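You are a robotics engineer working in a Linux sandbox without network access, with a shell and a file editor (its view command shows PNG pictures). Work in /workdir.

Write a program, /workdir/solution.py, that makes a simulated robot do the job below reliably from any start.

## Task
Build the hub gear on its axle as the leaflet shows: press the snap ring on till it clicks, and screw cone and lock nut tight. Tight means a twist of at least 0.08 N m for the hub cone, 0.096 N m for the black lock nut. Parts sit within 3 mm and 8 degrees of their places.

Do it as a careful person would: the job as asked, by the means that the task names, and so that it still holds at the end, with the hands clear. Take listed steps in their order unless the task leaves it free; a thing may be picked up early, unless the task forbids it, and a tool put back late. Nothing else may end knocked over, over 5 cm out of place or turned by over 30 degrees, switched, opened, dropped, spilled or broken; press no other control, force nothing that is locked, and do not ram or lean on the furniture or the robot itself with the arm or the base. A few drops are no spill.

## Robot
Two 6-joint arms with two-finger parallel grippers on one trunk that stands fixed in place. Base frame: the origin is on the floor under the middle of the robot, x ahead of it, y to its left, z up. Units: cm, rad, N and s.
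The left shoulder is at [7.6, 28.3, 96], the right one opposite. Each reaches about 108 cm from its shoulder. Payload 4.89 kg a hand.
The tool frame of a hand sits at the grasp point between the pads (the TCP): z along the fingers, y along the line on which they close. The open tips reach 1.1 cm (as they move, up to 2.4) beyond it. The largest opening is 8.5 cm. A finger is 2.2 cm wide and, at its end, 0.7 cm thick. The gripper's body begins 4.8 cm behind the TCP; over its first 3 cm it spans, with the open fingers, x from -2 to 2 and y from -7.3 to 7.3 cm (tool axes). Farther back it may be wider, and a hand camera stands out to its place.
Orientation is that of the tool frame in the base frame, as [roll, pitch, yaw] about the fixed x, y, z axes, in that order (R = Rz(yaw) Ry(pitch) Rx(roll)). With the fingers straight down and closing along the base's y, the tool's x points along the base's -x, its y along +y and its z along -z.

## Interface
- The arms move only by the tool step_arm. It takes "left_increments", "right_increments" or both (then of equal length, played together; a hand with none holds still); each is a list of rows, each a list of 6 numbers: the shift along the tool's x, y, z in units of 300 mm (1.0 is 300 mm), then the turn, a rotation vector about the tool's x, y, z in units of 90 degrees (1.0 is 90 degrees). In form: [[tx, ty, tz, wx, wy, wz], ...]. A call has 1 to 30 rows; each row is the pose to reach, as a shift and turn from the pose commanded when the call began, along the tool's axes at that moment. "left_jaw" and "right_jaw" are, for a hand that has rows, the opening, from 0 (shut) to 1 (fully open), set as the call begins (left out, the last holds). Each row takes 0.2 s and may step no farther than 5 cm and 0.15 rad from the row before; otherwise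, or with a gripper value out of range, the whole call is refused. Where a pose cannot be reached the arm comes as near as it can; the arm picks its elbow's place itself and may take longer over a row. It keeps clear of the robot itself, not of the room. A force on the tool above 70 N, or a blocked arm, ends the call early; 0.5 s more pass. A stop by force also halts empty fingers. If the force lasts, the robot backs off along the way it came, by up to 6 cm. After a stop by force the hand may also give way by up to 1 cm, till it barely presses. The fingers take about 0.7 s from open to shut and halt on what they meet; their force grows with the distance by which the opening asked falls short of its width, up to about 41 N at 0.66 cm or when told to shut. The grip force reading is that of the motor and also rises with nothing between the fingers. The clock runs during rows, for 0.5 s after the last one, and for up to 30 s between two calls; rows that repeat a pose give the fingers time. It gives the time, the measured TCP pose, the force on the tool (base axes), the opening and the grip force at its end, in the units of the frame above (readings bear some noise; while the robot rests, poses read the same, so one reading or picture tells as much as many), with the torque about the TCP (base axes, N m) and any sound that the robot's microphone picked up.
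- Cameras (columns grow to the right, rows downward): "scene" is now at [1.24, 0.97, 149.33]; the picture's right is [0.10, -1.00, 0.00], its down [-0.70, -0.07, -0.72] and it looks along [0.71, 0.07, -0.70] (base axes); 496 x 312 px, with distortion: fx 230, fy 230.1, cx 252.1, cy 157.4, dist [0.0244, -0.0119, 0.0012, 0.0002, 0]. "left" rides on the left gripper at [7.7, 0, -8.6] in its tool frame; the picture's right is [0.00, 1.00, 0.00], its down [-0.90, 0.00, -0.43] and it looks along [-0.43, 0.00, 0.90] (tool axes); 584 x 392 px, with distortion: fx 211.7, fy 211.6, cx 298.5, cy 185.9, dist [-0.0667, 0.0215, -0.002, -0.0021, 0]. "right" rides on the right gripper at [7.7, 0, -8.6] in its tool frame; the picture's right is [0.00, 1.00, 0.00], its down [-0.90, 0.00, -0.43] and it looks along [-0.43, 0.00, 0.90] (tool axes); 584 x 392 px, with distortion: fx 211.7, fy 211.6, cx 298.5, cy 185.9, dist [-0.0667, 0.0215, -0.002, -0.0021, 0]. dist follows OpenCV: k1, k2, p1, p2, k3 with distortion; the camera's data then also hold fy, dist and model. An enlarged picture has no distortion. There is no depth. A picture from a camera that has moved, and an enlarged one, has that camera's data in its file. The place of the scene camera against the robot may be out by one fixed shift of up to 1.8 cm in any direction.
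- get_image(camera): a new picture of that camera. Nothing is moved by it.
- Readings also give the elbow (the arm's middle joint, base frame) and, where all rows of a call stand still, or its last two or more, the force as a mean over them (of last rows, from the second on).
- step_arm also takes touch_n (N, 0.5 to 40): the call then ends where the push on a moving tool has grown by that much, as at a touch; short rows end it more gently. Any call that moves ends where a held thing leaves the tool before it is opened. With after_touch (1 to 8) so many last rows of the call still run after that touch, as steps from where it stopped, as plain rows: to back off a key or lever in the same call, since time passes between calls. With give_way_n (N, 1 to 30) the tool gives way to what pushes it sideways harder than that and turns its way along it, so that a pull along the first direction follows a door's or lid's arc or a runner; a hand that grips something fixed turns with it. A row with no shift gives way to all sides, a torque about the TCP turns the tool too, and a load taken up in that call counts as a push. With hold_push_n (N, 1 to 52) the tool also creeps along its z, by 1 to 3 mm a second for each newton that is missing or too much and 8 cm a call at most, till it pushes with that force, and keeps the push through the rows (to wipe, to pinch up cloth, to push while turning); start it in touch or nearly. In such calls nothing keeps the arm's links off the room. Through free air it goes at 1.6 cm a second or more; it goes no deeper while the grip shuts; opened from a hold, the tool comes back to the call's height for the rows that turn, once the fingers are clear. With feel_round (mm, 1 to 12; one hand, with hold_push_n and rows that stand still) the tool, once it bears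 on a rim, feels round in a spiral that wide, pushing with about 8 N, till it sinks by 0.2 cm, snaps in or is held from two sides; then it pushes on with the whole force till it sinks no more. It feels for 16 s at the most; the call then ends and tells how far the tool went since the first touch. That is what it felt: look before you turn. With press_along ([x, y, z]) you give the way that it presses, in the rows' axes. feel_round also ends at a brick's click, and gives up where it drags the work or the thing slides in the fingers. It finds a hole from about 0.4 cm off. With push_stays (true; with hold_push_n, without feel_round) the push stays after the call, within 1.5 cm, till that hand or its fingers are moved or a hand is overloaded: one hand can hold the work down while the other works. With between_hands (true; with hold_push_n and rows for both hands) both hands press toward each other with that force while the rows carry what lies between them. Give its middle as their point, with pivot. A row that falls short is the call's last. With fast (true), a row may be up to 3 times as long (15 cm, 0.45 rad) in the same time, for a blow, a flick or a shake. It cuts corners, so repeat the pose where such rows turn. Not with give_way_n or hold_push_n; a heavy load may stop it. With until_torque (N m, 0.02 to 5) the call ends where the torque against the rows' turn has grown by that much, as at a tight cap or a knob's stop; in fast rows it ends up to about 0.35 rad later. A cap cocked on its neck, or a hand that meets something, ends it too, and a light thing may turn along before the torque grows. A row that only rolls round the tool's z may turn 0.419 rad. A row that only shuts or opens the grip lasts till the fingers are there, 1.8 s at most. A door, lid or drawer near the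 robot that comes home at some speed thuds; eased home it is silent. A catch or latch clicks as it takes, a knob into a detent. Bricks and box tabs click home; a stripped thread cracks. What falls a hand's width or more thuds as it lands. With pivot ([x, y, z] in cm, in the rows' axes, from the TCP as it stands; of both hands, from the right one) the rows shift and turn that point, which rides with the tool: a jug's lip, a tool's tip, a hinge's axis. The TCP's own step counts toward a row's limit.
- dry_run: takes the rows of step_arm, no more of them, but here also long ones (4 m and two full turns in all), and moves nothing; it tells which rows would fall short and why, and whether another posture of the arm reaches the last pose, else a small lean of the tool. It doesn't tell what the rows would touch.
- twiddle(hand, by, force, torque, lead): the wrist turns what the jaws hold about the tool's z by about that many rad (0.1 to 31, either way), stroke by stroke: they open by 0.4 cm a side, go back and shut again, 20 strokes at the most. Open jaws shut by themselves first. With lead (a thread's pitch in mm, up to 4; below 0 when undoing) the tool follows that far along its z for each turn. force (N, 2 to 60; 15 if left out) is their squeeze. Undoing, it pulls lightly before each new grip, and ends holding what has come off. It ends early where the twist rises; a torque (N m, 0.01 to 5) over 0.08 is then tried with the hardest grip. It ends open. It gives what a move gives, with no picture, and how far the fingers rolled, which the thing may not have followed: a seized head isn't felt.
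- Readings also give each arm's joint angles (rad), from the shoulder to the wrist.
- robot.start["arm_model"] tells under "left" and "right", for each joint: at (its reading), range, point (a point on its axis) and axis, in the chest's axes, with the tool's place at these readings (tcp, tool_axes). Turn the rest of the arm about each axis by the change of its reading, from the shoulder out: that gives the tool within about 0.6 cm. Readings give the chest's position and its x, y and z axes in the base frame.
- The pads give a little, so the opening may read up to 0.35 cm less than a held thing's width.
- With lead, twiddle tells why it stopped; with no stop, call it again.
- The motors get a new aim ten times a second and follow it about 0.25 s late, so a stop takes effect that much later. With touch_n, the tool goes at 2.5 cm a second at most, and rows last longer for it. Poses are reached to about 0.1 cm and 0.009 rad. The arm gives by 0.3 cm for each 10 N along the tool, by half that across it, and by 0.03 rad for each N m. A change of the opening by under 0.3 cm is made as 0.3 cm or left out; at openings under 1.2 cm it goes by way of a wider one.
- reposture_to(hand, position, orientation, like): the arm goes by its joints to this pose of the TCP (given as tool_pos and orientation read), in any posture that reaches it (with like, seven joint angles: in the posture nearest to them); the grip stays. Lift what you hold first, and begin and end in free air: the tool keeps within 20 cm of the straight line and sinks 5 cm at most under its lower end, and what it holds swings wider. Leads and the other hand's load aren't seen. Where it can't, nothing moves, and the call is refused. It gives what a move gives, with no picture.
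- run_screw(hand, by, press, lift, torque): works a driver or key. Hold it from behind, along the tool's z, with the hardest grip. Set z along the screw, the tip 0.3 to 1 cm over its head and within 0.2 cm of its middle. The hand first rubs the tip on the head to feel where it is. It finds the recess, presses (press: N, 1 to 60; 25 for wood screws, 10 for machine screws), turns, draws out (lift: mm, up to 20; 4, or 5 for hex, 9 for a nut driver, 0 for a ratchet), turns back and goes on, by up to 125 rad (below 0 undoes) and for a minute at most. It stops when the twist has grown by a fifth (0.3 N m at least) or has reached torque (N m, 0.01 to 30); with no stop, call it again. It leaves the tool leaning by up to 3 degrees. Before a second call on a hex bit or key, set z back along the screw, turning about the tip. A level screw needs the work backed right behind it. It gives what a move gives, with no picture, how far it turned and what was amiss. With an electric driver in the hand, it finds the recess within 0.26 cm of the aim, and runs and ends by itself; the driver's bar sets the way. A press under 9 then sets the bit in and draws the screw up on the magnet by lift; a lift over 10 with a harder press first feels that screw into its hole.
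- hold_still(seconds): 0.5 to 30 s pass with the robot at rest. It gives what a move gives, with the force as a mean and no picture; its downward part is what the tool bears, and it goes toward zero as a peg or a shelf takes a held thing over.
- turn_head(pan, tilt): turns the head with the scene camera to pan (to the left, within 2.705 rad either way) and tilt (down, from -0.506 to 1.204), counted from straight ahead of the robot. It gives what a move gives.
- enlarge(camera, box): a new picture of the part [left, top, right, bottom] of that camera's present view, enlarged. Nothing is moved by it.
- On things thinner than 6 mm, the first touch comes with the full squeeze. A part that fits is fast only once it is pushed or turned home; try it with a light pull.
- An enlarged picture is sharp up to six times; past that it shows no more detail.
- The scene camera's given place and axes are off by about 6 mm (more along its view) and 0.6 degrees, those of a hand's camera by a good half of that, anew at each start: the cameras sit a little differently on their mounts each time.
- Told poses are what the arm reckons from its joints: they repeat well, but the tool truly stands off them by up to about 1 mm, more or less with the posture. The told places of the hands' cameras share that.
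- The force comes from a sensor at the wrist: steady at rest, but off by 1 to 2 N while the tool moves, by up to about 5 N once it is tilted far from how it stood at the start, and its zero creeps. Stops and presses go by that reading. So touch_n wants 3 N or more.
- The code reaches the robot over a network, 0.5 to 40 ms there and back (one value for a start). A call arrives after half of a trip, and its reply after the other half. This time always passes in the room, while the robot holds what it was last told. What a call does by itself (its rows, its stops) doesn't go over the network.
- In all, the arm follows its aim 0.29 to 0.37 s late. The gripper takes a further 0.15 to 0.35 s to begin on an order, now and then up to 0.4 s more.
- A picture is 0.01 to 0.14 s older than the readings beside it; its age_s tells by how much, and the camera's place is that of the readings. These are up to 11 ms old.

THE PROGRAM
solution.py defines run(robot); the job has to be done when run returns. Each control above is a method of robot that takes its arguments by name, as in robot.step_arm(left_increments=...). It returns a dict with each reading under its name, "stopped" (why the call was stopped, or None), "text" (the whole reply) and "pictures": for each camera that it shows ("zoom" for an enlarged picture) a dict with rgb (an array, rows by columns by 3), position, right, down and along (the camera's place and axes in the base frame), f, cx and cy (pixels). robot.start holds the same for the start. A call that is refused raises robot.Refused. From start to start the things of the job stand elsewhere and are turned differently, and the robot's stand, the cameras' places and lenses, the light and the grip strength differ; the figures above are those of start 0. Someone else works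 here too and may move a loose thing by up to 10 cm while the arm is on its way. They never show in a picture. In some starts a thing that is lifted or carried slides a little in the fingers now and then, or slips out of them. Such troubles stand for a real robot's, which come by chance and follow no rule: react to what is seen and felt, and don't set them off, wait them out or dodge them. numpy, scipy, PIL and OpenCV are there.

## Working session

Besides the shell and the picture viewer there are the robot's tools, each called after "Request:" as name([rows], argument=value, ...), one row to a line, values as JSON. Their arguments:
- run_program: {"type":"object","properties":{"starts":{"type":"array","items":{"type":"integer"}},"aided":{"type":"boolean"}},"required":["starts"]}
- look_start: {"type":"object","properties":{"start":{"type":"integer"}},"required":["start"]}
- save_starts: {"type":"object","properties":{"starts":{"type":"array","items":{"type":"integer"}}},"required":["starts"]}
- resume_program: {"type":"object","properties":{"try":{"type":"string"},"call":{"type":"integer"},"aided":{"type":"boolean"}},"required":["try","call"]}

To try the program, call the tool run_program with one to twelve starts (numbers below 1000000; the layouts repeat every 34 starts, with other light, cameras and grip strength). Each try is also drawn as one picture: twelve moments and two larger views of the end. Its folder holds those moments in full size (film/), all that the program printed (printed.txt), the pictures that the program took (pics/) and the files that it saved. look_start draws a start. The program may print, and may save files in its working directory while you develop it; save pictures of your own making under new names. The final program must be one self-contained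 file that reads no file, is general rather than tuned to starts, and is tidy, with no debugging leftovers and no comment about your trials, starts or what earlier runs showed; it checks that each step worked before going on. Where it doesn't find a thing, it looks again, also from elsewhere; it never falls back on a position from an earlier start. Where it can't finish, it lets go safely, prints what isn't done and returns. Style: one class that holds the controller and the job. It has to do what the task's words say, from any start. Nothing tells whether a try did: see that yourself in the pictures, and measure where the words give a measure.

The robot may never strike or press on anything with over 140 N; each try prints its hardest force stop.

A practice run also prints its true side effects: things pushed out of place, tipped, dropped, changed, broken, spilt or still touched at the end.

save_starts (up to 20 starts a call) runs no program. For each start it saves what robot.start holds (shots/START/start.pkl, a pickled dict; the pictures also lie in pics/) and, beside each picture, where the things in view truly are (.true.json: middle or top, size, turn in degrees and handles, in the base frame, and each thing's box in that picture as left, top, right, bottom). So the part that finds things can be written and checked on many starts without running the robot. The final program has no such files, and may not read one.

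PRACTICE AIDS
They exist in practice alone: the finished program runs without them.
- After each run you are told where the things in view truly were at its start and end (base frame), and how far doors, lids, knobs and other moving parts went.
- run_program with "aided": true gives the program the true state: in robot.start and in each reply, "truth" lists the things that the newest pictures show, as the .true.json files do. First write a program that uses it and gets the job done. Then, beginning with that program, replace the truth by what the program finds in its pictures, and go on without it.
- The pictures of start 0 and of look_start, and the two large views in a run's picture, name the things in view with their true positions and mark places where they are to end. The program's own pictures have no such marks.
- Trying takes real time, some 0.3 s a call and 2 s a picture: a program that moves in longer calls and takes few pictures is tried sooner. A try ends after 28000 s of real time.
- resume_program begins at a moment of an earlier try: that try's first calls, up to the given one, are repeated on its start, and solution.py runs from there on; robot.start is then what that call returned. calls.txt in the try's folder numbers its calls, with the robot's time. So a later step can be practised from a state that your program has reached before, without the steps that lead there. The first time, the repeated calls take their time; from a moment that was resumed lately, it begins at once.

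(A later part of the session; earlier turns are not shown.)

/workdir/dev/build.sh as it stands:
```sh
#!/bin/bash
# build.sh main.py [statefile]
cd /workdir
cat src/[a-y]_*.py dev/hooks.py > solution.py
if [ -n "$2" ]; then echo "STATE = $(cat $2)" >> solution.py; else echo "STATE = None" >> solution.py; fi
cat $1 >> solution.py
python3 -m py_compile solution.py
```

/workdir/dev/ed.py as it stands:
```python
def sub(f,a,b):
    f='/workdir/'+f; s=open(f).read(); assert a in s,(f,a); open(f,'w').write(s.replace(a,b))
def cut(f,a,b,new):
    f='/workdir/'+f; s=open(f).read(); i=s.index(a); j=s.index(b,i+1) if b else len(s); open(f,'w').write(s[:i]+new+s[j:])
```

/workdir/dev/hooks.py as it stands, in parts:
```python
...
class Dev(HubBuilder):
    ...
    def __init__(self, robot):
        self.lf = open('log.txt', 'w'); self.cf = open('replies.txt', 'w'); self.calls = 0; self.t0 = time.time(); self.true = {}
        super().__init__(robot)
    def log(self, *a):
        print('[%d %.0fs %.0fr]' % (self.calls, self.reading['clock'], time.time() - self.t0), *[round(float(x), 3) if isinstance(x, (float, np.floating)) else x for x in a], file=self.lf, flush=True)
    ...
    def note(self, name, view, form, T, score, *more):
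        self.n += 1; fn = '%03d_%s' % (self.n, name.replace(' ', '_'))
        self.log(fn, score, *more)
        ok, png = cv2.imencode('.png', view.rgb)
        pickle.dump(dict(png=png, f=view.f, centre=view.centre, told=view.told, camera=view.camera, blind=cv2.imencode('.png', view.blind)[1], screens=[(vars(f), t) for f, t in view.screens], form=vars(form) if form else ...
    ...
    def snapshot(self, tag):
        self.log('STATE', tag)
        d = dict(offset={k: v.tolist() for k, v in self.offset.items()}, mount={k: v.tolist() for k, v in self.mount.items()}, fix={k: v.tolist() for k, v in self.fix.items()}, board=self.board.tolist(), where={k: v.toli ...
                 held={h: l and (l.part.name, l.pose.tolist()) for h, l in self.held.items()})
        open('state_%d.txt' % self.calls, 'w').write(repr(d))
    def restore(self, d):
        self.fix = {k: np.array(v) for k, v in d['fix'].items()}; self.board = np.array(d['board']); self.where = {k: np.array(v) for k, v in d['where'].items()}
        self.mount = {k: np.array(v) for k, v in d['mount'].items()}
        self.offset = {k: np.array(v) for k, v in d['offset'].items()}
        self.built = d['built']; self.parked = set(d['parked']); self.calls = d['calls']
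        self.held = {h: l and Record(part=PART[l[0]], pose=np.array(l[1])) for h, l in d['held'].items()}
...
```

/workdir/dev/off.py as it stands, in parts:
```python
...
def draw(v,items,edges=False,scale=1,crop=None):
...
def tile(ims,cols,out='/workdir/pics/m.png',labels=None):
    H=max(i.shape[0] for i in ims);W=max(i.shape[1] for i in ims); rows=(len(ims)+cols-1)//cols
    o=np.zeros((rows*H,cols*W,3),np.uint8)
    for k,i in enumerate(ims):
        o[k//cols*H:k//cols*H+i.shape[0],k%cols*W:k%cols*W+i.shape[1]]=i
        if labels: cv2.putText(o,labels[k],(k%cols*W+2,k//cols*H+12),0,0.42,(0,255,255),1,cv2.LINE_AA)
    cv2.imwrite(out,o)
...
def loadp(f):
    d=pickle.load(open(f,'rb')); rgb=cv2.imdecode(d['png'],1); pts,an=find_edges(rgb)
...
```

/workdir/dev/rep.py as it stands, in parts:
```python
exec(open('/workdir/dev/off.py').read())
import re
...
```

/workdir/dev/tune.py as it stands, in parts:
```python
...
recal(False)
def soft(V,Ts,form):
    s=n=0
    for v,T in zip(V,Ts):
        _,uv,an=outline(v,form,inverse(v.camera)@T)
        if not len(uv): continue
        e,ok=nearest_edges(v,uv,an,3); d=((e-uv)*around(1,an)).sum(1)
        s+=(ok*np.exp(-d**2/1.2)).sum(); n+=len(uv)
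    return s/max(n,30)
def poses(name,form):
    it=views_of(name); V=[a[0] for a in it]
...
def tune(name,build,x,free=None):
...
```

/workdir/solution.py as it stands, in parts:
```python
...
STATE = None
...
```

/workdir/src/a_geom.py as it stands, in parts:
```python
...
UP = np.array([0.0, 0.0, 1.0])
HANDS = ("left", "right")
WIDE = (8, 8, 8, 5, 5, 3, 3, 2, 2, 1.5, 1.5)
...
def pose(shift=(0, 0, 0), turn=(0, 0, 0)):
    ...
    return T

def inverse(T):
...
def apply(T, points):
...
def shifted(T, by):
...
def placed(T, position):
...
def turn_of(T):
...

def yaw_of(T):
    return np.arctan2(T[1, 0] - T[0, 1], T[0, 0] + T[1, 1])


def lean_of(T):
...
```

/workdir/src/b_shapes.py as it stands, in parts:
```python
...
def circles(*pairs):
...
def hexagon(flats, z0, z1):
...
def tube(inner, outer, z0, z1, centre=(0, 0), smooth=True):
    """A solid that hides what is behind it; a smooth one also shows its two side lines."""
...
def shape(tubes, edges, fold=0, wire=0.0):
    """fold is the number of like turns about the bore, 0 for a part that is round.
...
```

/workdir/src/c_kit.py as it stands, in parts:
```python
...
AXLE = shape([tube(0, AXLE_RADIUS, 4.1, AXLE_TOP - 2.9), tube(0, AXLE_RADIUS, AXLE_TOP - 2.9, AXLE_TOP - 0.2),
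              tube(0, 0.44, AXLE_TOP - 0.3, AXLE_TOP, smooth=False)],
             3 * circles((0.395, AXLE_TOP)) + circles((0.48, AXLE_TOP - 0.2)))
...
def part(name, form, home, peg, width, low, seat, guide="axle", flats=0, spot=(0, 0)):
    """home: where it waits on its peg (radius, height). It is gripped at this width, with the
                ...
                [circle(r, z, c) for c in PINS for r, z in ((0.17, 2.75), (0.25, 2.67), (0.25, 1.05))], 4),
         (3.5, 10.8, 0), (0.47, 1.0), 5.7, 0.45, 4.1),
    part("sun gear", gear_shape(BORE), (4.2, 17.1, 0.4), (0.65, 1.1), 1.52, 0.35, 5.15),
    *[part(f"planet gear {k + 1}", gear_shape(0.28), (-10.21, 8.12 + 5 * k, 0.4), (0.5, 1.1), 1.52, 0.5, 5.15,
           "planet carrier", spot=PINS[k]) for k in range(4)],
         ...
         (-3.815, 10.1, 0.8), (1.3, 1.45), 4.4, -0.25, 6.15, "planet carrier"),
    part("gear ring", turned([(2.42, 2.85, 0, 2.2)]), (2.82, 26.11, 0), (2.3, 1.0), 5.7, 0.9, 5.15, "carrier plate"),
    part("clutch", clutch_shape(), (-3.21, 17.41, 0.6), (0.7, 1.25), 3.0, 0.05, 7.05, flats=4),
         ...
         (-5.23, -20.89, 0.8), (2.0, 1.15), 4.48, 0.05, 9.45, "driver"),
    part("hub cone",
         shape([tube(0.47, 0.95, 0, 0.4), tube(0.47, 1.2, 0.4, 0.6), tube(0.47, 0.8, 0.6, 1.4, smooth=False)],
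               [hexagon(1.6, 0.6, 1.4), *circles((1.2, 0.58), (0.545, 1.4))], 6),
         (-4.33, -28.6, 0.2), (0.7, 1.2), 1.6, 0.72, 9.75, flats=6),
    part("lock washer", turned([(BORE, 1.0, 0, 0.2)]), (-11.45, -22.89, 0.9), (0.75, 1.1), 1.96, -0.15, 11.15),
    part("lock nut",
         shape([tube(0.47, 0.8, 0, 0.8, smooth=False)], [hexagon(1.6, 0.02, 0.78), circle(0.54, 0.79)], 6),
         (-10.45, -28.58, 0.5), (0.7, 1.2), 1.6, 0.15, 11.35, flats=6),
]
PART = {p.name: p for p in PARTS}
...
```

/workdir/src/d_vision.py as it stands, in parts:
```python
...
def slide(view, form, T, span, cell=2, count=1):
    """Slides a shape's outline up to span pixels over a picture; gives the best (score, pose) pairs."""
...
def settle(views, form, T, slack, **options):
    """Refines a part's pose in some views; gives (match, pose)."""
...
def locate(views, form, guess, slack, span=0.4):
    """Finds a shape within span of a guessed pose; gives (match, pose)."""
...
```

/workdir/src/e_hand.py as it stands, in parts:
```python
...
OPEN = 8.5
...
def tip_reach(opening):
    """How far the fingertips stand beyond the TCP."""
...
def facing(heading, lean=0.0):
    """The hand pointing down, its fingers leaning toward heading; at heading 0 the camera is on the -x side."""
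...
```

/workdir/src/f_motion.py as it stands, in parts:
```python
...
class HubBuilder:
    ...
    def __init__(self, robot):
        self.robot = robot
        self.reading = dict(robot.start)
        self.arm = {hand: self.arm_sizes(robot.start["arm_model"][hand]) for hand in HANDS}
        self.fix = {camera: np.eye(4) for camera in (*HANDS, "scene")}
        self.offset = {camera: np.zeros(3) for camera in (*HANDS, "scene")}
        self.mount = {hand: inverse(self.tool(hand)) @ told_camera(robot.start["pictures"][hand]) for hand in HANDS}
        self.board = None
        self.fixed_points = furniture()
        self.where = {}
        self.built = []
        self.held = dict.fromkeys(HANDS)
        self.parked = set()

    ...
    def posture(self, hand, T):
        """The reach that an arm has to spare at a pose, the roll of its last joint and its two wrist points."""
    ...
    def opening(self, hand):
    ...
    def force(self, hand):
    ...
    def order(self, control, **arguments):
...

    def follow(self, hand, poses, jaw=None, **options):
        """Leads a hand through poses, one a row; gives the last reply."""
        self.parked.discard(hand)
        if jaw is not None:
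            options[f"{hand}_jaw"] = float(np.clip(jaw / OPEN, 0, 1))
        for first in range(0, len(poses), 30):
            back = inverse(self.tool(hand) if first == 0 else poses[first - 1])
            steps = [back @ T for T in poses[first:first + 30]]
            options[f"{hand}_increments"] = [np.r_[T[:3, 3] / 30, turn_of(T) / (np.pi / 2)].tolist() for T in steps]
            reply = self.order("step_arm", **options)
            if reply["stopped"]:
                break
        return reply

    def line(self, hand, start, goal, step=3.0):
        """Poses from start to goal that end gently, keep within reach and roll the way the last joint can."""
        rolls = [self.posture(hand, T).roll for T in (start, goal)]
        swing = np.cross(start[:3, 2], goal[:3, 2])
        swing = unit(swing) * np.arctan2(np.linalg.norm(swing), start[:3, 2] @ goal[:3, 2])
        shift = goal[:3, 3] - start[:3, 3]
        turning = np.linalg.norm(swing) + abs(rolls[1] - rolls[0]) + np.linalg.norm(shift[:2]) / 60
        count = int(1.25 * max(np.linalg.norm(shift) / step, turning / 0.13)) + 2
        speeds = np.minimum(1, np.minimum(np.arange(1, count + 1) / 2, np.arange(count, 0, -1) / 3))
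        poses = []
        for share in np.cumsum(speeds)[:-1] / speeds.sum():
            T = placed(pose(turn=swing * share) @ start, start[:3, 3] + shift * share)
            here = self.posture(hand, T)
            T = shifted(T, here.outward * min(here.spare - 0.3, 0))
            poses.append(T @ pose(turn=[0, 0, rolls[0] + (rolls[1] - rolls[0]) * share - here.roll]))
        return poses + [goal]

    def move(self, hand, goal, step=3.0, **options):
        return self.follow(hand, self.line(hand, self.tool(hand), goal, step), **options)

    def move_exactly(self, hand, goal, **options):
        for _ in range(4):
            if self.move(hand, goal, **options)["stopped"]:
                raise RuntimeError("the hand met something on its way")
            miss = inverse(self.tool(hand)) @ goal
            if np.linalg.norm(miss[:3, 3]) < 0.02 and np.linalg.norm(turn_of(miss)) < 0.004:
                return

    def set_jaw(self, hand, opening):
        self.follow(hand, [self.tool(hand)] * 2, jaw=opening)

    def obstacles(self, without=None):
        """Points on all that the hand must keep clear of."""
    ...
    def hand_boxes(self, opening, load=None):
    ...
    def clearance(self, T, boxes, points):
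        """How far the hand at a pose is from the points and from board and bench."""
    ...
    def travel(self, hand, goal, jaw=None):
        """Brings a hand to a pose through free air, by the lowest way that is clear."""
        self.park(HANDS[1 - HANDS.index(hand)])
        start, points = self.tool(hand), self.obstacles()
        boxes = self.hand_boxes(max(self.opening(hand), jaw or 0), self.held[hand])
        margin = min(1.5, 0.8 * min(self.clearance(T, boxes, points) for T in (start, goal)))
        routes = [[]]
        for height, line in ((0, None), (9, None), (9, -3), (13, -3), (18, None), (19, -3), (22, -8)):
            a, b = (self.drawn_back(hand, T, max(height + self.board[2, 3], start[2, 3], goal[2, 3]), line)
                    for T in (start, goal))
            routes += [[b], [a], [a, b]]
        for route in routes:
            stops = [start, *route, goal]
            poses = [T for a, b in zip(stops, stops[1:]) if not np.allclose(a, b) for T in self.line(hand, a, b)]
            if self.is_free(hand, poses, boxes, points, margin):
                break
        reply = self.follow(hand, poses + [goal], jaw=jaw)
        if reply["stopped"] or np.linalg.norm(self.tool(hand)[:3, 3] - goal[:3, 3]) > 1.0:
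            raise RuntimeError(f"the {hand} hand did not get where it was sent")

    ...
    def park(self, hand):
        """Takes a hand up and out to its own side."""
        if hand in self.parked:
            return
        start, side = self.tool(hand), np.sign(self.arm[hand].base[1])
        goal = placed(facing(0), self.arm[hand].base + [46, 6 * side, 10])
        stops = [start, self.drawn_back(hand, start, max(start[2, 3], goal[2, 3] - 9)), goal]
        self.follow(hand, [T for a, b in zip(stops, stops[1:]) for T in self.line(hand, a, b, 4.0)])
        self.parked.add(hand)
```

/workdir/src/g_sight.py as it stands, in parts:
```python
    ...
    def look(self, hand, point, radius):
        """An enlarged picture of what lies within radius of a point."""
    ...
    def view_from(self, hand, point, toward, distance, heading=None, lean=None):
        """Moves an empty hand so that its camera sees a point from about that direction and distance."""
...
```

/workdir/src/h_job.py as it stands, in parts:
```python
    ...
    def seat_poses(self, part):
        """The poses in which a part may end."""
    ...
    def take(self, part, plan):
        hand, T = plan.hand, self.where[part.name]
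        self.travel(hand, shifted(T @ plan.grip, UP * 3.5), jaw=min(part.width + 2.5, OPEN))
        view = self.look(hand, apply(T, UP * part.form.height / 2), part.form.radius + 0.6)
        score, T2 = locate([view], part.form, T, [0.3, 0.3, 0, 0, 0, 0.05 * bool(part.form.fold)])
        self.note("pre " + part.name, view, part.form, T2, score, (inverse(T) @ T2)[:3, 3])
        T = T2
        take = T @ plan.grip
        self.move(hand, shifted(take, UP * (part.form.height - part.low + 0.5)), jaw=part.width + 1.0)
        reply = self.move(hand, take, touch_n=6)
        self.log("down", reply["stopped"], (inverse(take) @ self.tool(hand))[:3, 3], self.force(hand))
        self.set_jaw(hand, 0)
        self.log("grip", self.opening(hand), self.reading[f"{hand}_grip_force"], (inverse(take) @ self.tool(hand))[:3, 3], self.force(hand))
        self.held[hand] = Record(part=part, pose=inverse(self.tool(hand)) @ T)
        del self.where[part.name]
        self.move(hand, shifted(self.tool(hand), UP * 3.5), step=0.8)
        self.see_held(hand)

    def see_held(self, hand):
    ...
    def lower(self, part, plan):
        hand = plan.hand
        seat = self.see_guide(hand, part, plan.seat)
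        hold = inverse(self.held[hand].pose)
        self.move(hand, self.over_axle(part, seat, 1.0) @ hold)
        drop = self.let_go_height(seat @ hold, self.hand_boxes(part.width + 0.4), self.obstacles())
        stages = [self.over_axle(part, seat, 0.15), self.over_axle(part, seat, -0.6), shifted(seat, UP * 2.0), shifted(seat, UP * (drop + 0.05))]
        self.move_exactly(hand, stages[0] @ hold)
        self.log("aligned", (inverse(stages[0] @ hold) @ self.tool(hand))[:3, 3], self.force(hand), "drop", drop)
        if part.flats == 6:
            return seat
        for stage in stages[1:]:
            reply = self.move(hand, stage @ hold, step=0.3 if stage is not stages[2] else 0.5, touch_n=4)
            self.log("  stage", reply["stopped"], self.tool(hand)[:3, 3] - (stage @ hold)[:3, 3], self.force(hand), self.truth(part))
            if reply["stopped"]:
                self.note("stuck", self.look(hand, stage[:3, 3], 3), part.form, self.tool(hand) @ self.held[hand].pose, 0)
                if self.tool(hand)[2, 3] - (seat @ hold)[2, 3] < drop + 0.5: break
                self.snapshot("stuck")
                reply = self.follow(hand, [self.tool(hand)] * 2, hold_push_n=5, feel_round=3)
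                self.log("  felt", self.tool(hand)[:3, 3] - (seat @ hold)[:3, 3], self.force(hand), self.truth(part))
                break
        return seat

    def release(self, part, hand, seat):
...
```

View /workdir/pics/m.png

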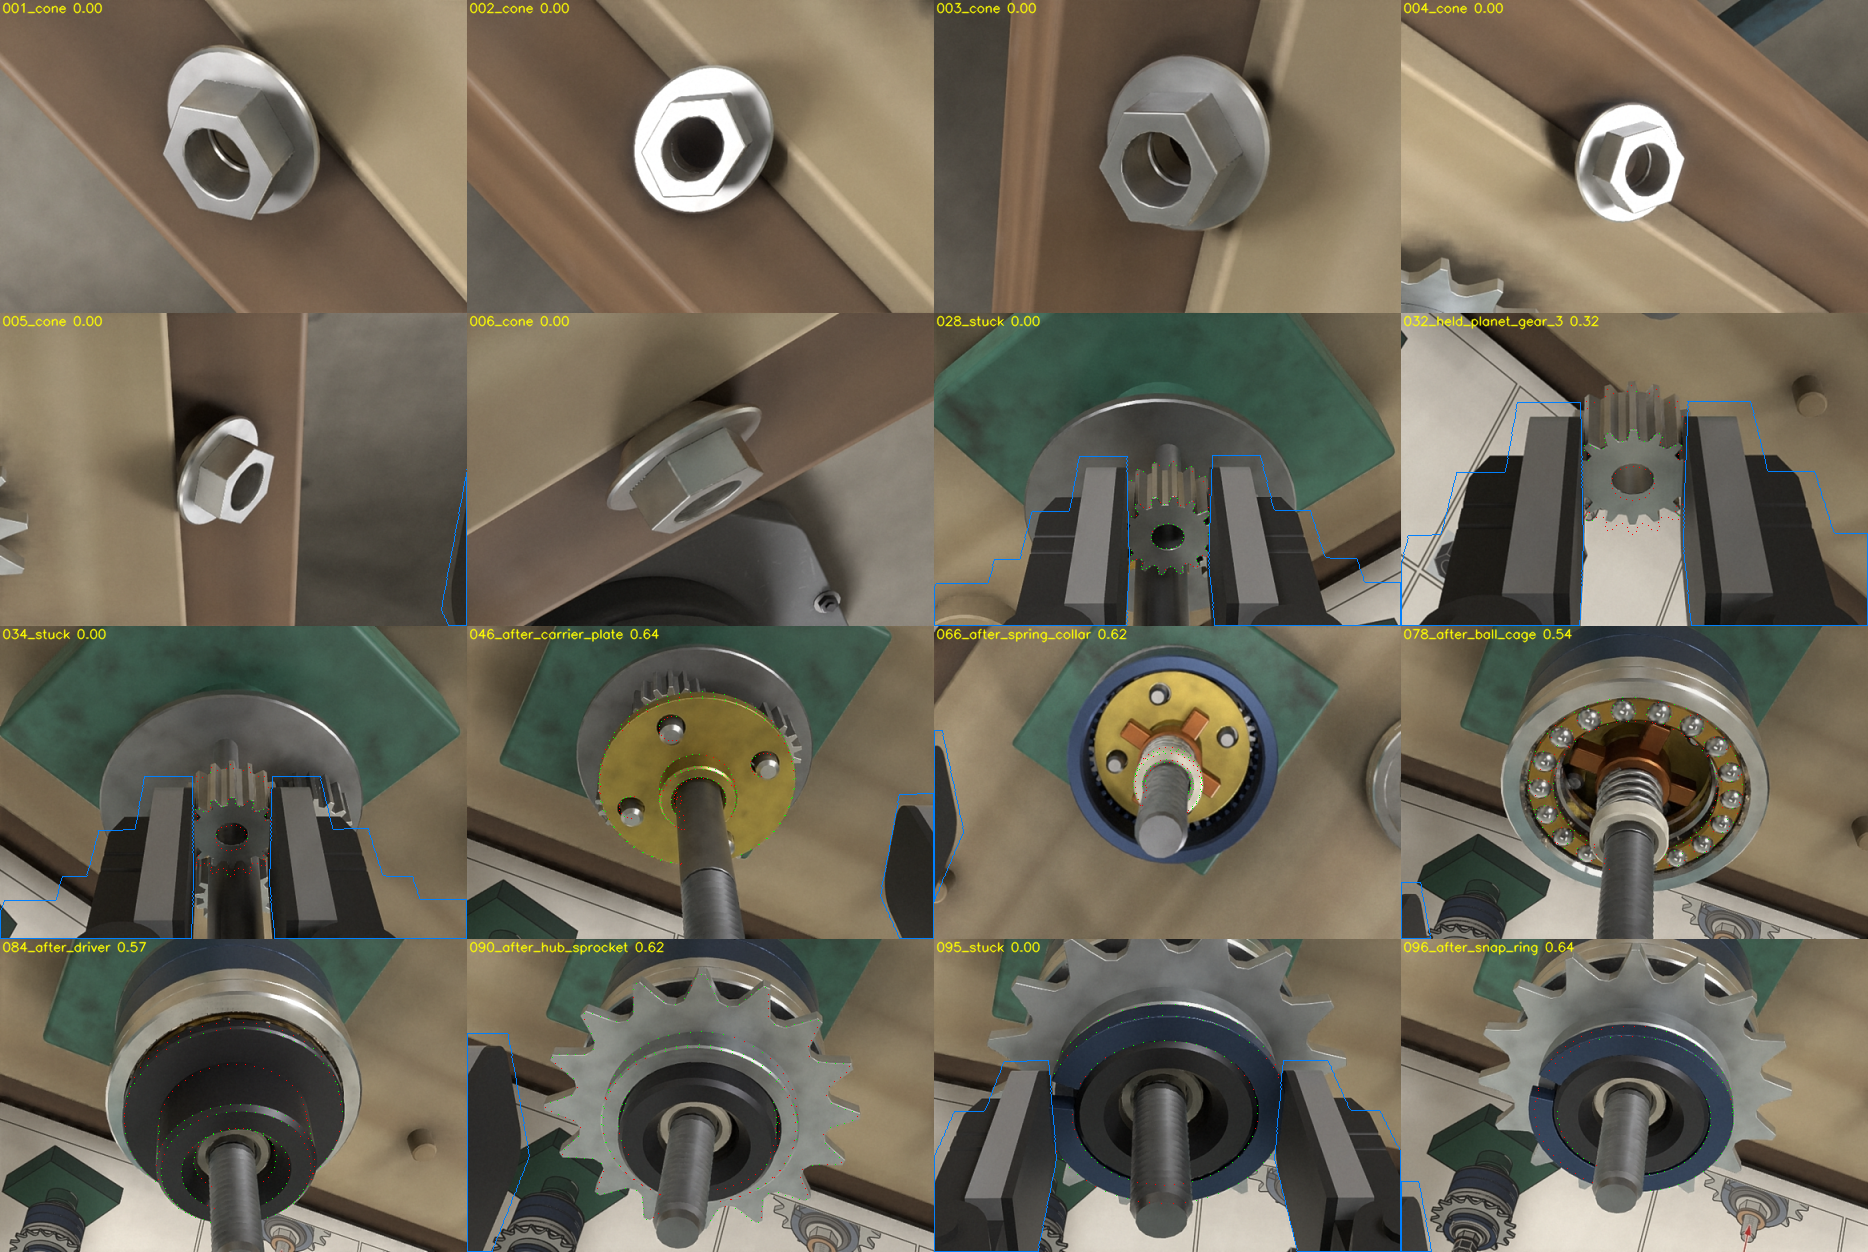

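```bash
cd /workdir && grep -E 'stage stopped' runs/007_start11/log.txt | sed 's/stopped in.*tool got//'
cat > dev/t.py <<'E'
exec(open('dev/off.py').read())
src=open('dev/tune.py').read(); exec(src[src.index('def soft'):])
V=[loadp(f)[0] for f in sorted(glob.glob('runs/007_start11/00*_cone.pkl'))]; B=V[0].meta['board']
def cone(fl,h,R,t,b):
    return shape([tube(0.5, R, 0.6-t, 0.6), tube(0.5, 0.8, 0.6, 0.6+h, smooth=False)],[hexagon(fl, 0.6, 0.6+h), *circles((R-.04,.6),(R,.56),(R,.62-t), (b, .6+h))], 6)
x=np.array([1.6,.8,1.25,.2,.54])
c=[]
for tilt in (.3,.45,.6):
  for yaw in np.arange(6)*np.pi/18:
    T=B@pose([-14.86,-11.79,-0.3],[0,-tilt,0])@pose([0,0,-.8],UP*yaw)
    for s,G in slide(V[0],cone(*x),T,80,4,2):
        c.append(settle(V,cone(*x),G,[.5,.5,.5,.2,.2,.2],reaches=(20,20,12,12)+WIDE))
m,F=max(c,key=lambda a:a[0]); print(m,(inverse(B)@F)[:3,3],np.degrees(lean_of(F)))
for step in (.04,.02,.01,.005):
    F=settle(V,cone(*x),F,[.5,.5,.5,.2,.2,.2])[1]
    Ts=[settle([v],cone(*x),F,[.003,.003,.003,0,0,0])[1] for v in V]; best=soft(V,Ts,cone(*x))
    for _ in range(4):
        for i in range(5):
            for d in (step,-step):
                y=x.copy(); y[i]+=d; s=soft(V,Ts,cone(*y))
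                if s>best: best,x=s,y
    print(x,best)
print(repr((inverse(B)@F).round(4).tolist()),np.degrees(lean_of(F)))
tile([draw(v,[(cone(*x),T)]) for v,T in zip(V,Ts)],3)
E
python3 dev/t.py
```

```text
[78 136s 107r]   stage  [0.034 0.024 3.88 ] [-1.1 -1.3 -0.4] TRUE [ 0.11 -0.03] z [ 9.9 12.7] yaw 0 tilt 1
[102 185s 187r]   stage  [0.057 0.015 4.011] [ 0.4 -0.9 -0.3] TRUE [ 0.01 -0.04] z [11.3 12.3] yaw 67 tilt 0
[150 269s 288r]   stage  [-0.03  -0.017  1.003] [ 0.5  0.2 -0.7] TRUE [-1.09  1.07] z [6.8 7.8] yaw -69 tilt 0
[174 321s 409r]   stage  [-0.029 -0.064  0.794] [-0.1 -0.1  0. ] TRUE [-0.9  -1.13] z [6.8 8. ] yaw 0 tilt 6
[221 409s 517r]   stage  [0.061 0.03  1.599] [ 4.5  0.6 -1.5] TRUE [ 0.11 -0.03] z [ 9.9 10.9] yaw 1 tilt 1
[343 647s 920r]   stage  [-0.023 -0.013  0.222] [-0.1  0.5  0.2] TRUE [ 0.01 -0.04] z [7.1 8.5] yaw -91 tilt 0
[366 682s 1002r]   stage  [0.057 0.008 0.211] [0.  0.3 0.7] TRUE [0.1  0.07] z [8.6 9.2] yaw 20 tilt 0
[389 718s 1101r]   stage  [0.073 0.019 0.211] [0.1 0.4 0. ] TRUE [0.1  0.07] z [ 8.1 10.4] yaw 45 tilt 0
[412 750s 1212r]   stage  [0.016 0.059 0.266] [0.1 0.3 0.4] TRUE [0.2  0.08] z [8.9 9.8] yaw 0 tilt 0
[435 782s 1318r]   stage  [-0.02  -0.034  0.394] [-0.3  0.1  0.6] 
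0.49236111111111114 [-14.222 -11.686  -0.775] 43.044527584535246
[1.6  0.8  1.25 0.2  0.54] 0.3847373364220518
[1.6  0.8  1.25 0.2  0.54] 0.3869434196424413
[1.59 0.79 1.25 0.19 0.54] 0.4039959373099274
[1.585 0.78  1.25  0.185 0.535] 0.41356114961755586
[[0.7073, -0.179, -0.6839, -14.2242], [0.2307, 0.9729, -0.0161, -11.6838], [0.6682, -0.1464, 0.7294, -0.7693], [0.0, 0.0, 0.0, 1.0]] 43.16165000054455
```

View /workdir/pics/m.png

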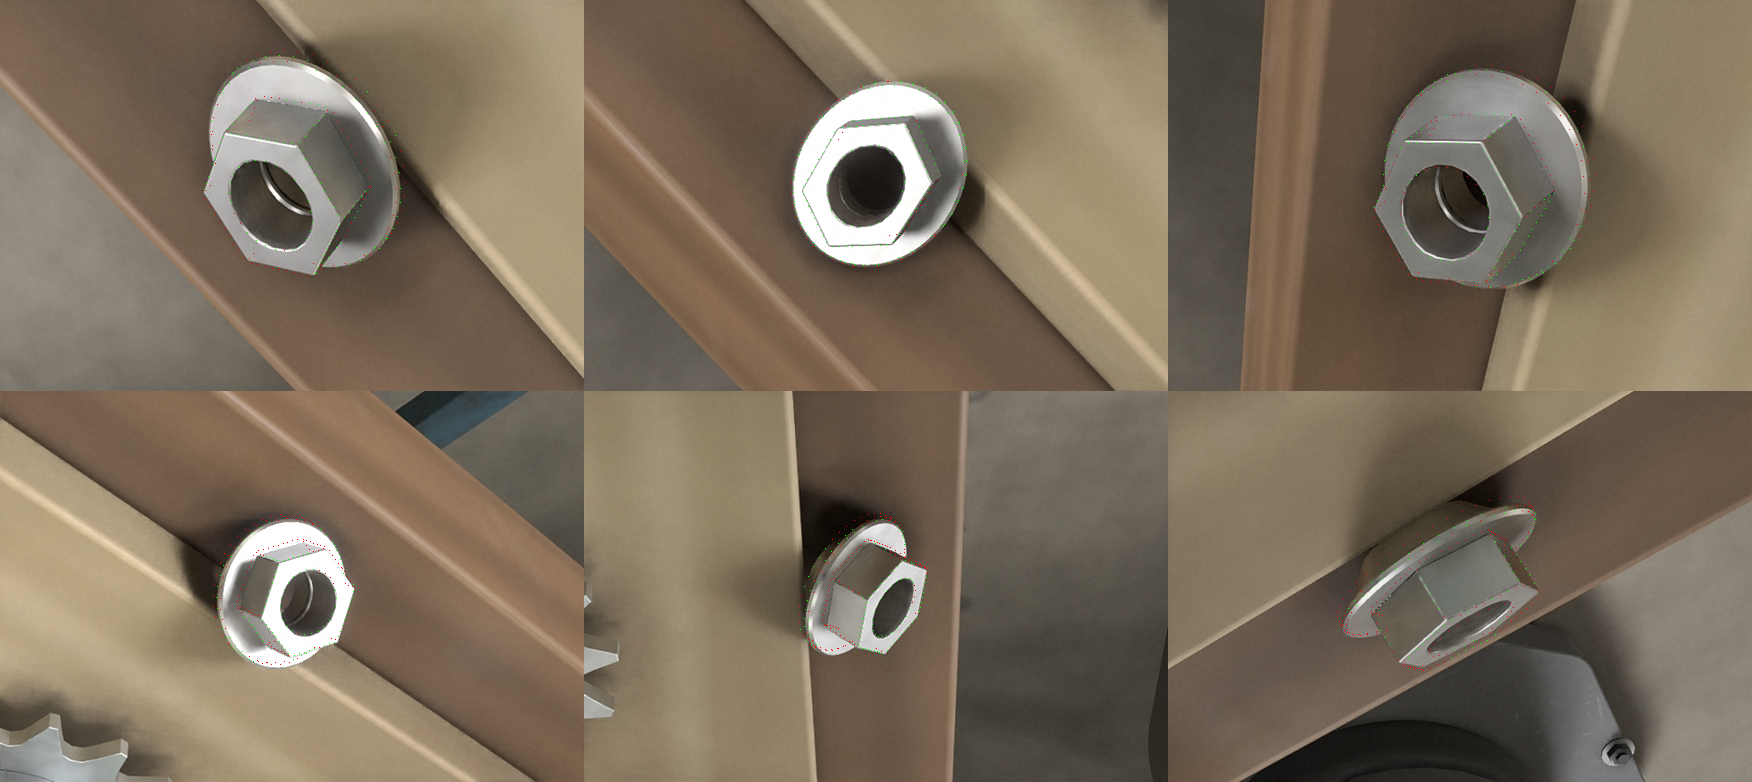

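```bash
cd /workdir && python3 - <<'E'
exec(open('dev/ed.py').read())
cut('src/c_kit.py','    part("hub cone"','    part("lock washer"','''    part("hub cone",
         shape([tube(0.5, 0.95, 0, 0.42, smooth=False), tube(0.5, 1.25, 0.42, 0.6), tube(0.5, 0.8, 0.6, 1.4, smooth=False)],
               [hexagon(1.59, 0.6, 1.38), *circles((1.21, 0.6), (1.25, 0.56), (1.24, 0.45), (0.535, 1.39), (0.535, 1.39))], 6),
         (-4.33, -28.6, 0.2), (0.7, 1.2), 1.6, 0.72, 9.95, flats=6),
''')
for a,b in (('0.45, 4.1)','0.45, 4.2)'),('0.35, 5.15)','0.35, 5.27)'),('0.5, 5.15,','0.5, 5.27,'),('6.15,','6.28,'),('0.9, 5.15,','0.9, 5.27,'),('7.05,','7.19,'),('7.95)','8.1)'),('9.35)','9.5)'),('6.9,','7.12,'),('7.7,','7.98,'),('7.85,','8.1,'),('8.55,','8.82,'),('9.45,','9.72,'),('11.15)','11.35)'),('0.15, 11.35,','0.15, 11.55,')): sub('src/c_kit.py',a,b)
cut('src/f_motion.py','    def follow(','    def line(','''    def follow(self, hand, poses, jaw=None, **options):
        """Leads a hand through poses, one a row; gives the last reply."""
        self.parked.discard(hand)
        if jaw is not None:
            options[f"{hand}_jaw"] = float(np.clip(jaw / OPEN, 0, 1))
        for first in range(0, len(poses), 30):
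            rows = [self.aim[hand], *poses[first:first + 30]]
            steps = [inverse(rows[0]) @ T for T in rows[1:]]
            options[f"{hand}_increments"] = [np.r_[T[:3, 3] / 30, turn_of(T) / (np.pi / 2)].tolist() for T in steps]
            reply = self.order("step_arm", **options)
            self.track_aim(hand, rows, reply["stopped"], {"hold_push_n", "give_way_n"} & set(options))
            if reply["stopped"]:
                break
        return reply

    def track_aim(self, hand, rows, stopped, yielded):
        """Keeps track of the commanded pose, from which the next rows count. Each move ends a little off it."""
        tool, aim = self.tool(hand), rows[-1]
        if stopped and "row's line" in stopped:
            between = [blend(a, b, share) for a, b in zip(rows, rows[1:]) for share in np.linspace(0, 1, 20)]
            aim = min(between, key=lambda T: apart(T, tool))
        elif stopped or yielded or apart(aim, tool) > 0.3 + 0.04 * np.linalg.norm(self.force(hand)):
            aim, self.aim_weight[hand] = tool, 1
        elif apart(rows[0], aim) > 0.5 and np.linalg.norm(self.force(hand)) < 2.5:
            self.aim_weight[hand] = min(self.aim_weight[hand] + 1, 15)
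            aim = blend(aim, tool, 1 / self.aim_weight[hand])
        self.aim[hand] = aim

''')
sub('src/f_motion.py','''        self.board = None
''','''        self.aim = {hand: self.tool(hand) for hand in HANDS}
        self.aim_weight = dict.fromkeys(HANDS, 1)
        self.board = None
''')
sub('src/f_motion.py','self.line(hand, self.tool(hand), goal, step)','self.line(hand, self.aim[hand], goal, step)')
sub('src/f_motion.py','[self.tool(hand)] * 2, jaw=opening','[self.aim[hand]], jaw=opening')
sub('src/f_motion.py','start, points = self.tool(hand)','start, points = self.aim[hand]')
sub('src/f_motion.py','start, side = self.tool(hand)','start, side = self.aim[hand]')
cut('src/f_motion.py','    def move_exactly','    def set_jaw','')
sub('src/h_job.py','self.move_exactly(','self.move(')
sub('src/a_geom.py','def yaw_of','''def blend(a, b, share):
    step = inverse(a) @ b
    return a @ pose(share * step[:3, 3], share * turn_of(step))


def apart(a, b):
    """How far two poses differ; a turn counts by its way at a radius of 8."""
    step = inverse(a) @ b
    return np.linalg.norm(np.r_[step[:3, 3], 8 * turn_of(step)])


def yaw_of''')
E
cat > dev/exp3.py <<'E'

def run(robot):
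    s = Dev(robot); h = 'right'
    try:
        s.restore(STATE)
        def z(): return apply(inverse(s.board), (s.tool(h) @ s.held[h].pose)[:3, 3])
        A = s.aim[h]
        for d in (0.3, 0.6, 0.9, 1.2, 1.5):
            r = s.move(h, shifted(A, -UP * d)); s.log('press', d, z(), s.force(h), [k for k in r if not k.startswith(('left', 'right'))])
            if 'click' in r['text']: break
        s.move(h, shifted(A, -UP * 0.2)); s.log('eased', z(), s.force(h))
        p = PART['snap ring']; s.release(p, h, s.board @ p.seat)
        for d in ((-1, -.3, .5), (-.3, -1, 1.5)):
            s.view_from(h, apply(s.board, UP * 10), d, 12); v = s.look(h, apply(s.board, UP * 10), 3); v.screens = [(AXLE, s.board)]
            m, T = settle([v], p.form, s.board @ p.seat, [.05, .05, .5, .03, .03, .1], reaches=(20, 20, 12, 12) + WIDE); s.note('snap', v, p.form, T, m, (inverse(s.board) @ T)[:3, 3])
        p = PART['hub cone']; C = np.array([[0.7073, -0.179, -0.6839, -14.2242], [0.2307, 0.9729, -0.0161, -11.6838], [0.6682, -0.1464, 0.7294, -0.7693], [0.0, 0.0, 0.0, 1.0]])
        T = s.board @ pose(C[:3, 3], turn_of(C)); del s.where[p.name]
        Gs = [pose([0, 0, .8]) @ facing(k * np.pi / 3) @ pose([0, 0, -tip_reach(1.6)]) for k in range(6)]
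        for G in Gs: s.log(s.clearance(T @ G, s.hand_boxes(2.6), s.obstacles()), s.posture(h, T @ G).roll)
        G = max(Gs, key=lambda G: s.clearance(T @ G, s.hand_boxes(2.6), s.obstacles()) - .01 * abs(s.posture(h, T @ G).roll))
        s.travel(h, T @ G @ pose([0, 0, -3]), jaw=2.8)
        v = s.look(h, T[:3, 3], 1.8); m, T2 = locate([v], p.form, T, [.1, .1, .1, .03, .03, .03]); s.note('pre', v, p.form, T2, m, (T2 - T)[:3, 3]); T = T2
        s.move(h, T @ G, touch_n=6); s.set_jaw(h, 0); s.log('grip', s.opening(h), s.force(h))
        s.held[h] = Record(part=p, pose=inverse(s.tool(h)) @ T)
        s.move(h, shifted(s.aim[h] @ pose([0, 0, -2]), UP * 2)); s.see_held(h); s.log(s.held[h].pose)
        seat = min(s.seat_poses(p), key=lambda S: abs(s.posture(h, S @ G).roll))
        s.lower(p, Record(hand=h, seat=seat))
        s.snapshot('over')
        r = s.move(h, shifted(s.aim[h], -UP * 3.1), step=.4, touch_n=7); s.log('down', z(), s.force(h))
        s.note('cone', s.look(h, apply(s.board, UP * 12), 3), p.form, s.tool(h) @ s.held[h].pose, 0)
        s.snapshot('end')
    except Exception:
        s.log(traceback.format_exc())
E
dev/build.sh dev/exp3.py runs/007_start11/state_436.txt
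```

```text
(no output)
```

Request:
resume_program(try="007_start11", call=436, aided=true)

```text
start 11: the program crashed; ended at 782 s after 0 calls; force stops 0; side effects: hg clip is still touched; picture: runs/008_start11/film.png
truly, at the start (base frame, cm): planet carrier middle [81.1, 3.1, 76.6], turned -95.0 degrees; sun gear middle [82.3, 9.3, 76.1], turned -95.0 degrees; planet gear middle [67.2, 1.6, 76.1], turned -95.0 degrees; planet gear middle [67.6, 6.6, 76.1], turned -95.0 degrees; planet gear middle [68.1, 11.6, 76.1], turned -95.0 degrees; planet gear middle [68.5, 16.6, 76.1], turned -95.0 degrees; carrier plate middle [73.7, 3.0, 76.4], turned -95.0 degrees; gear ring middle [81.8, 18.4, 76.3], turned -95.0 degrees; clutch middle [75.0, 10.2, 76.2], turned -95.0 degrees; clutch spring middle [74.9, 25.4, 74.7], turned 24.0 degrees; spring collar middle [71.7, 21.6, 76.2], turned -95.0 degrees; ball ring middle [66.4, -10.0, 75.9], turned 171.0 degrees; ball cage middle [78.4, -26.8, 76.3], turned -95.0 degrees; driver middle [80.4, -37.5, 76.3], turned -83.0 degrees; hub sprocket middle [68.6, -18.3, 76.1], turned -95.0 degrees; lock washer middle [63.2, -29.2, 76.2], turned -95.0 degrees
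truly, at the end (base frame, cm): planet carrier middle [76.7, -7.4, 80.8], turned -92.0 degrees; sun gear middle [76.7, -7.4, 81.0], turned -18.0 degrees; planet gear middle [77.8, -6.4, 81.0], turned -102.0 degrees; planet gear middle [75.6, -6.3, 81.0], turned -168.0 degrees; planet gear middle [75.5, -8.5, 81.0], turned -91.0 degrees; planet gear middle [77.7, -8.6, 81.0], turned 154.0 degrees; carrier plate middle [76.7, -7.4, 81.9], turned -93.0 degrees; gear ring middle [76.6, -7.4, 81.6], turned 130.0 degrees; clutch middle [76.6, -7.4, 82.8], turned 175.0 degrees; clutch spring middle [76.7, -7.4, 84.0], turned -143.0 degrees; spring collar middle [76.7, -7.4, 84.9], turned 36.0 degrees; ball ring middle [76.6, -7.4, 83.0], turned 175.0 degrees; ball cage middle [76.7, -7.3, 83.5], turned -74.0 degrees; driver middle [76.8, -7.3, 84.4], turned -49.0 degrees; hub sprocket middle [76.8, -7.3, 84.5], turned -95.0 degrees; lock washer middle [63.2, -29.2, 76.2], turned -95.0 degrees
Traceback (most recent call last):
  File "solution.py", line 1082, in run
    s = Dev(robot); h = 'right'
  File "solution.py", line 1041, in __init__
    super().__init__(robot)
    ~~~~~~~~~~~~~~~~^^^^^^^
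  File "solution.py", line 603, in __init__
    self.mount = {hand: inverse(self.tool(hand)) @ told_camera(robot.start["pictures"][hand]) for hand in HANDS}
                                                               ~~~~~~~~~~~~~~~~~~~~~~~^^^^^^
KeyError: 'left'
```

```bash
cd /workdir; ls runs; cut -c1-250 runs/008*/log.txt
```

```text
003_start0
004_start18
005_start11
006_start11
007_start11
008_start11
```

```bash
cd /workdir && python3 - <<'E'
exec(open('dev/ed.py').read())
sub('dev/hooks.py','''        super().__init__(robot)
''','''        for c in ('left', 'right', 'scene'):
            if c not in robot.start.setdefault('pictures', {}):
                r = robot.get_image(camera=c); robot.start['pictures'][c] = r['pictures'][c]
        if 'left_tool_pos' not in robot.start:
            robot.start.update({k: v for k, v in robot.hold_still(seconds=0.5).items() if k != 'pictures'})
        super().__init__(robot)
''')
E
dev/build.sh dev/exp3.py runs/007_start11/state_436.txt
```

```text
(no output)
```

Request:
resume_program(try="007_start11", call=436, aided=true)

```text
start 11: the program ran to its end; ended at 792 s after 11 calls; force stops 0; side effects: none; picture: runs/009_start11/film.png
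truly, at the start (base frame, cm): planet carrier middle [81.1, 3.1, 76.6], turned -95.0 degrees; sun gear middle [82.3, 9.3, 76.1], turned -95.0 degrees; planet gear middle [67.2, 1.6, 76.1], turned -95.0 degrees; planet gear middle [67.6, 6.6, 76.1], turned -95.0 degrees; planet gear middle [68.1, 11.6, 76.1], turned -95.0 degrees; planet gear middle [68.5, 16.6, 76.1], turned -95.0 degrees; carrier plate middle [73.7, 3.0, 76.4], turned -95.0 degrees; gear ring middle [81.8, 18.4, 76.3], turned -95.0 degrees; clutch middle [75.0, 10.2, 76.2], turned -95.0 degrees; clutch spring middle [74.9, 25.4, 74.7], turned 24.0 degrees; spring collar middle [71.7, 21.6, 76.2], turned -95.0 degrees; ball ring middle [66.4, -10.0, 75.9], turned 171.0 degrees; ball cage middle [78.4, -26.8, 76.3], turned -95.0 degrees; driver middle [80.4, -37.5, 76.3], turned -83.0 degrees; hub sprocket middle [68.6, -18.3, 76.1], turned -95.0 degrees; lock washer middle [63.2, -29.2, 76.2], turned -95.0 degrees
truly, at the end (base frame, cm): planet carrier middle [76.7, -7.4, 80.8], turned -92.0 degrees; gear ring middle [76.6, -7.4, 81.6], turned 130.0 degrees; clutch spring middle [76.7, -7.4, 84.0], turned -142.0 degrees; spring collar middle [76.7, -7.4, 84.9], turned 37.0 degrees; ball ring middle [76.6, -7.4, 83.0], turned 175.0 degrees; driver middle [76.8, -7.3, 84.4], turned -49.0 degrees; hub sprocket middle [76.8, -7.3, 84.5], turned -95.0 degrees; snap ring middle [76.8, -7.3, 85.3], turned -91.0 degrees; hub cone middle [61.0, -17.7, 75.0], turned -27.0 degrees; axle stand middle [76.7, -7.4, 81.6], turned -95.0 degrees; hub gear board middle [73.6, -7.5, 75.3], turned -95.0 degrees; leaflet middle [95.7, -8.7, 87.3], turned -95.0 degrees
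```

```bash
cd /workdir; cut -c1-250 runs/009*/log.txt
```

```text
[437 783s 35r] press 0.3 [0.193 0.046 9.904] [-0.9 -0.1  5.4] ['stopped', 'text', 'clock', 'chest position', 'chest axes', 'head pan, tilt', 'truth', 'pictures']
[438 784s 63r] press 0.6 [0.206 0.058 9.894] [-2.2 -0.6 10.9] ['stopped', 'text', 'clock', 'chest position', 'chest axes', 'head pan, tilt', 'truth', 'pictures']
[439 785s 92r] press 0.9 [0.229 0.081 9.884] [-2.8 -0.8 16.4] ['stopped', 'text', 'clock', 'chest position', 'chest axes', 'head pan, tilt', 'truth', 'pictures']
[440 786s 120r] press 1.2 [0.236 0.073 9.824] [-1.9 -1.  19.1] ['stopped', 'text', 'clock', 'chest position', 'chest axes', 'head pan, tilt', 'truth', 'pictures']
[441 788s 148r] press 1.5 [0.261 0.075 9.184] [-2.6  0.  34.9] ['stopped', 'text', 'clock', 'chest position', 'chest axes', 'head pan, tilt', 'truth', 'pictures']
[442 789s 173r] eased [0.211 0.058 9.194] [ 1.8  1.7 10.9]
[443 790s 196r] released 4.92 [-0.3  0.9  0. ] None
[444 792s 197r] Traceback (most recent call last):
  File "solution.py", line 1098, in run
    s.view_from(h, apply(s.board, UP * 10), d, 12); v = s.look(h, apply(s.board, UP * 10), 3); v.screens = [(AXLE, s.board)]
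    ~~~~~~~~~~~^^^^^^^^^^^^^^^^^^^^^^^^^^^^^^^^^^^
  File "solution.py", line 816, in view_from
    raise RuntimeError(f"the {hand} camera cannot get a view")
RuntimeError: the right camera cannot get a view
```

```bash
cd /workdir && python3 - <<'E'
exec(open('dev/ed.py').read())
cut('dev/exp3.py','        A = s.aim[h]',"        for d in ((-1, -.3, .5)",'''        ring = s.tool(h) @ s.held[h].pose; s.held[h] = None; p = PART['snap ring']
        s.set_jaw(h, 4.9)
        A = placed(facing(np.arctan2(-s.aim[h][1, 0], -s.aim[h][0, 0])), ring[:3, 3] + UP * (0.4 + tip_reach(3.6)))
        s.move(h, shifted(A, UP * .5)); s.log('up')
        s.set_jaw(h, 3.6); s.log(s.opening(h))
        r = s.move(h, shifted(A, UP * -.1), touch_n=4); s.log('touch', (s.tool(h) - A)[:3, 3], s.force(h))
        for f in (25, 37, 50):
            r = s.follow(h, [s.aim[h]] * 3, hold_push_n=f); s.log('press', f, (s.tool(h) - A)[:3, 3], s.force(h), s.opening(h), [k for k in r if not k.startswith(('left', 'right'))])
            if 'click' in r['text']: break
        s.move(h, shifted(A, UP * 6)); s.log('up', (s.tool(h) - A)[:3, 3], s.force(h))
        s.where[p.name] = s.board @ p.seat; s.built.append(p.name)
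''')
sub('dev/exp3.py','((-1, -.3, .5), ','((-1, -.3, 1), ')
E
dev/build.sh dev/exp3.py runs/007_start11/state_436.txt
```

```text
(no output)
```

Request:
resume_program(try="007_start11", call=436, aided=true)

```text
start 11: the program ran to its end; ended at 800 s after 16 calls; force stops 1, the hardest at 88 N; side effects: none; picture: runs/010_start11/film.png
truly, at the start (base frame, cm): planet carrier middle [81.1, 3.1, 76.6], turned -95.0 degrees; sun gear middle [82.3, 9.3, 76.1], turned -95.0 degrees; planet gear middle [67.2, 1.6, 76.1], turned -95.0 degrees; planet gear middle [67.6, 6.6, 76.1], turned -95.0 degrees; planet gear middle [68.1, 11.6, 76.1], turned -95.0 degrees; planet gear middle [68.5, 16.6, 76.1], turned -95.0 degrees; carrier plate middle [73.7, 3.0, 76.4], turned -95.0 degrees; gear ring middle [81.8, 18.4, 76.3], turned -95.0 degrees; clutch middle [75.0, 10.2, 76.2], turned -95.0 degrees; clutch spring middle [74.9, 25.4, 74.7], turned 24.0 degrees; spring collar middle [71.7, 21.6, 76.2], turned -95.0 degrees; ball ring middle [66.4, -10.0, 75.9], turned 171.0 degrees; ball cage middle [78.4, -26.8, 76.3], turned -95.0 degrees; driver middle [80.4, -37.5, 76.3], turned -83.0 degrees; hub sprocket middle [68.6, -18.3, 76.1], turned -95.0 degrees; lock washer middle [63.2, -29.2, 76.2], turned -95.0 degrees
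truly, at the end (base frame, cm): planet carrier middle [75.6, -7.3, 80.8], turned -89.0 degrees; gear ring middle [75.5, -7.3, 81.6], turned 135.0 degrees; spring collar middle [75.6, -7.3, 85.4], turned 20.0 degrees; ball ring middle [75.5, -7.4, 83.0], turned -179.0 degrees; driver middle [75.4, -7.3, 84.4], turned -35.0 degrees; hub sprocket middle [75.4, -7.4, 84.5], turned -81.0 degrees; snap ring middle [75.4, -7.3, 85.2], turned -81.0 degrees; hub cone middle [61.0, -17.7, 75.0], turned -27.0 degrees; axle stand middle [75.6, -7.3, 81.6], turned -94.0 degrees; hub gear board middle [73.6, -7.5, 75.3], turned -95.0 degrees; leaflet middle [95.7, -8.7, 87.3], turned -95.0 degrees; thumb lever middle [72.9, -49.9, 76.2], turned -95.0 degrees; spinner middle [65.3, -49.4, 76.2], turned -95.0 degrees
```

```bash
cd /workdir; cut -c1-250 runs/010*/log.txt; ps aux --sort=-%cpu | head -4 | cut -c1-200
```

```text
[438 784s 24r] up
[439 786s 24r] 3.64
[440 787s 38r]    >> step_arm ["stopped in row 2 (right hand): the force on the tool changed by as much as was asked; the commanded pose now lies on the row's line, as far along as the tool got"]
[440 787s 38r] touch [ 0.072 -0.02  -0.001] [-0.2  0.7  0.7]
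[441 789s 79r] press 25 [ 0.102  0.04  -0.051] [-3.5 -1.1 22.5] 3.72 ['stopped', 'text', 'clock', 'chest position', 'chest axes', 'head pan, tilt', 'truth', 'pictures']
[442 790s 111r]    >> step_arm ['heard: snap']
[442 790s 111r] press 37 [ 0.102  0.06  -0.101] [-4.1 -0.5 35.2] 3.44 ['stopped', 'text', 'clock', 'chest position', 'chest axes', 'head pan, tilt', 'heard', 'truth', 'pictures']
[443 791s 152r] press 50 [ 0.122  0.1   -0.121] [-7.1 -1.4 49.9] 3.48 ['stopped', 'text', 'clock', 'chest position', 'chest axes', 'head pan, tilt', 'truth', 'pictures']
[444 792s 178r]    >> step_arm ['stopped in row 4 (right hand): the held thing left the tool; the commanded pose is now the measured one']
[444 792s 178r] up [-0.048 -0.15   3.269] [-0.4  0.4  0. ]
[446 794s 180r] 001_snap 0.438 [-0.013 -0.012  9.817]
[448 797s 182r] 002_snap 0.881 [0.158 0.026 9.845]
[448 797s 182r] 0.01 0.057
[448 797s 182r] -0.52 -0.99
[448 797s 182r] -0.498 -2.037
[448 797s 182r] 0.01 -3.084
[448 797s 182r] -0.52 2.152
[448 797s 182r] -0.498 1.105
[449 800s 248r]    >> step_arm ['stops so far: 1, the hardest at 88 N', 'stopped in row 11 (right hand): the force on the tool passed its limit at 88 N (the readings are from after the stop); the commanded pose is now the measured one']
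[449 800s 248r] Traceback (most recent call last):
  File "solution.py", line 1110, in run
    s.travel(h, T @ G @ pose([0, 0, -3]), jaw=2.8)
    ~~~~~~~~^^^^^^^^^^^^^^^^^^^^^^^^^^^^^^^^^^^^^^
  File "solution.py", line 753, in travel
    raise RuntimeError(f"the {hand} hand did not get where it was sent")
RuntimeError: the right hand did not get where it was sent

USER       PID %CPU %MEM    VSZ   RSS TTY      STAT START   TIME COMMAND
root         1  0.2  0.3  65916 13912 ?        S<Ll 20:52   0:18 /process_api --firecracker-init --addr 0.0.0.0:2024 --max-ws-buffer-size 32768 --block-local-connections --log-vsock-port 5002 --contro
root      2102  0.1  0.0      0     0 ?        I    22:27   0:01 [kdamond.0]
```

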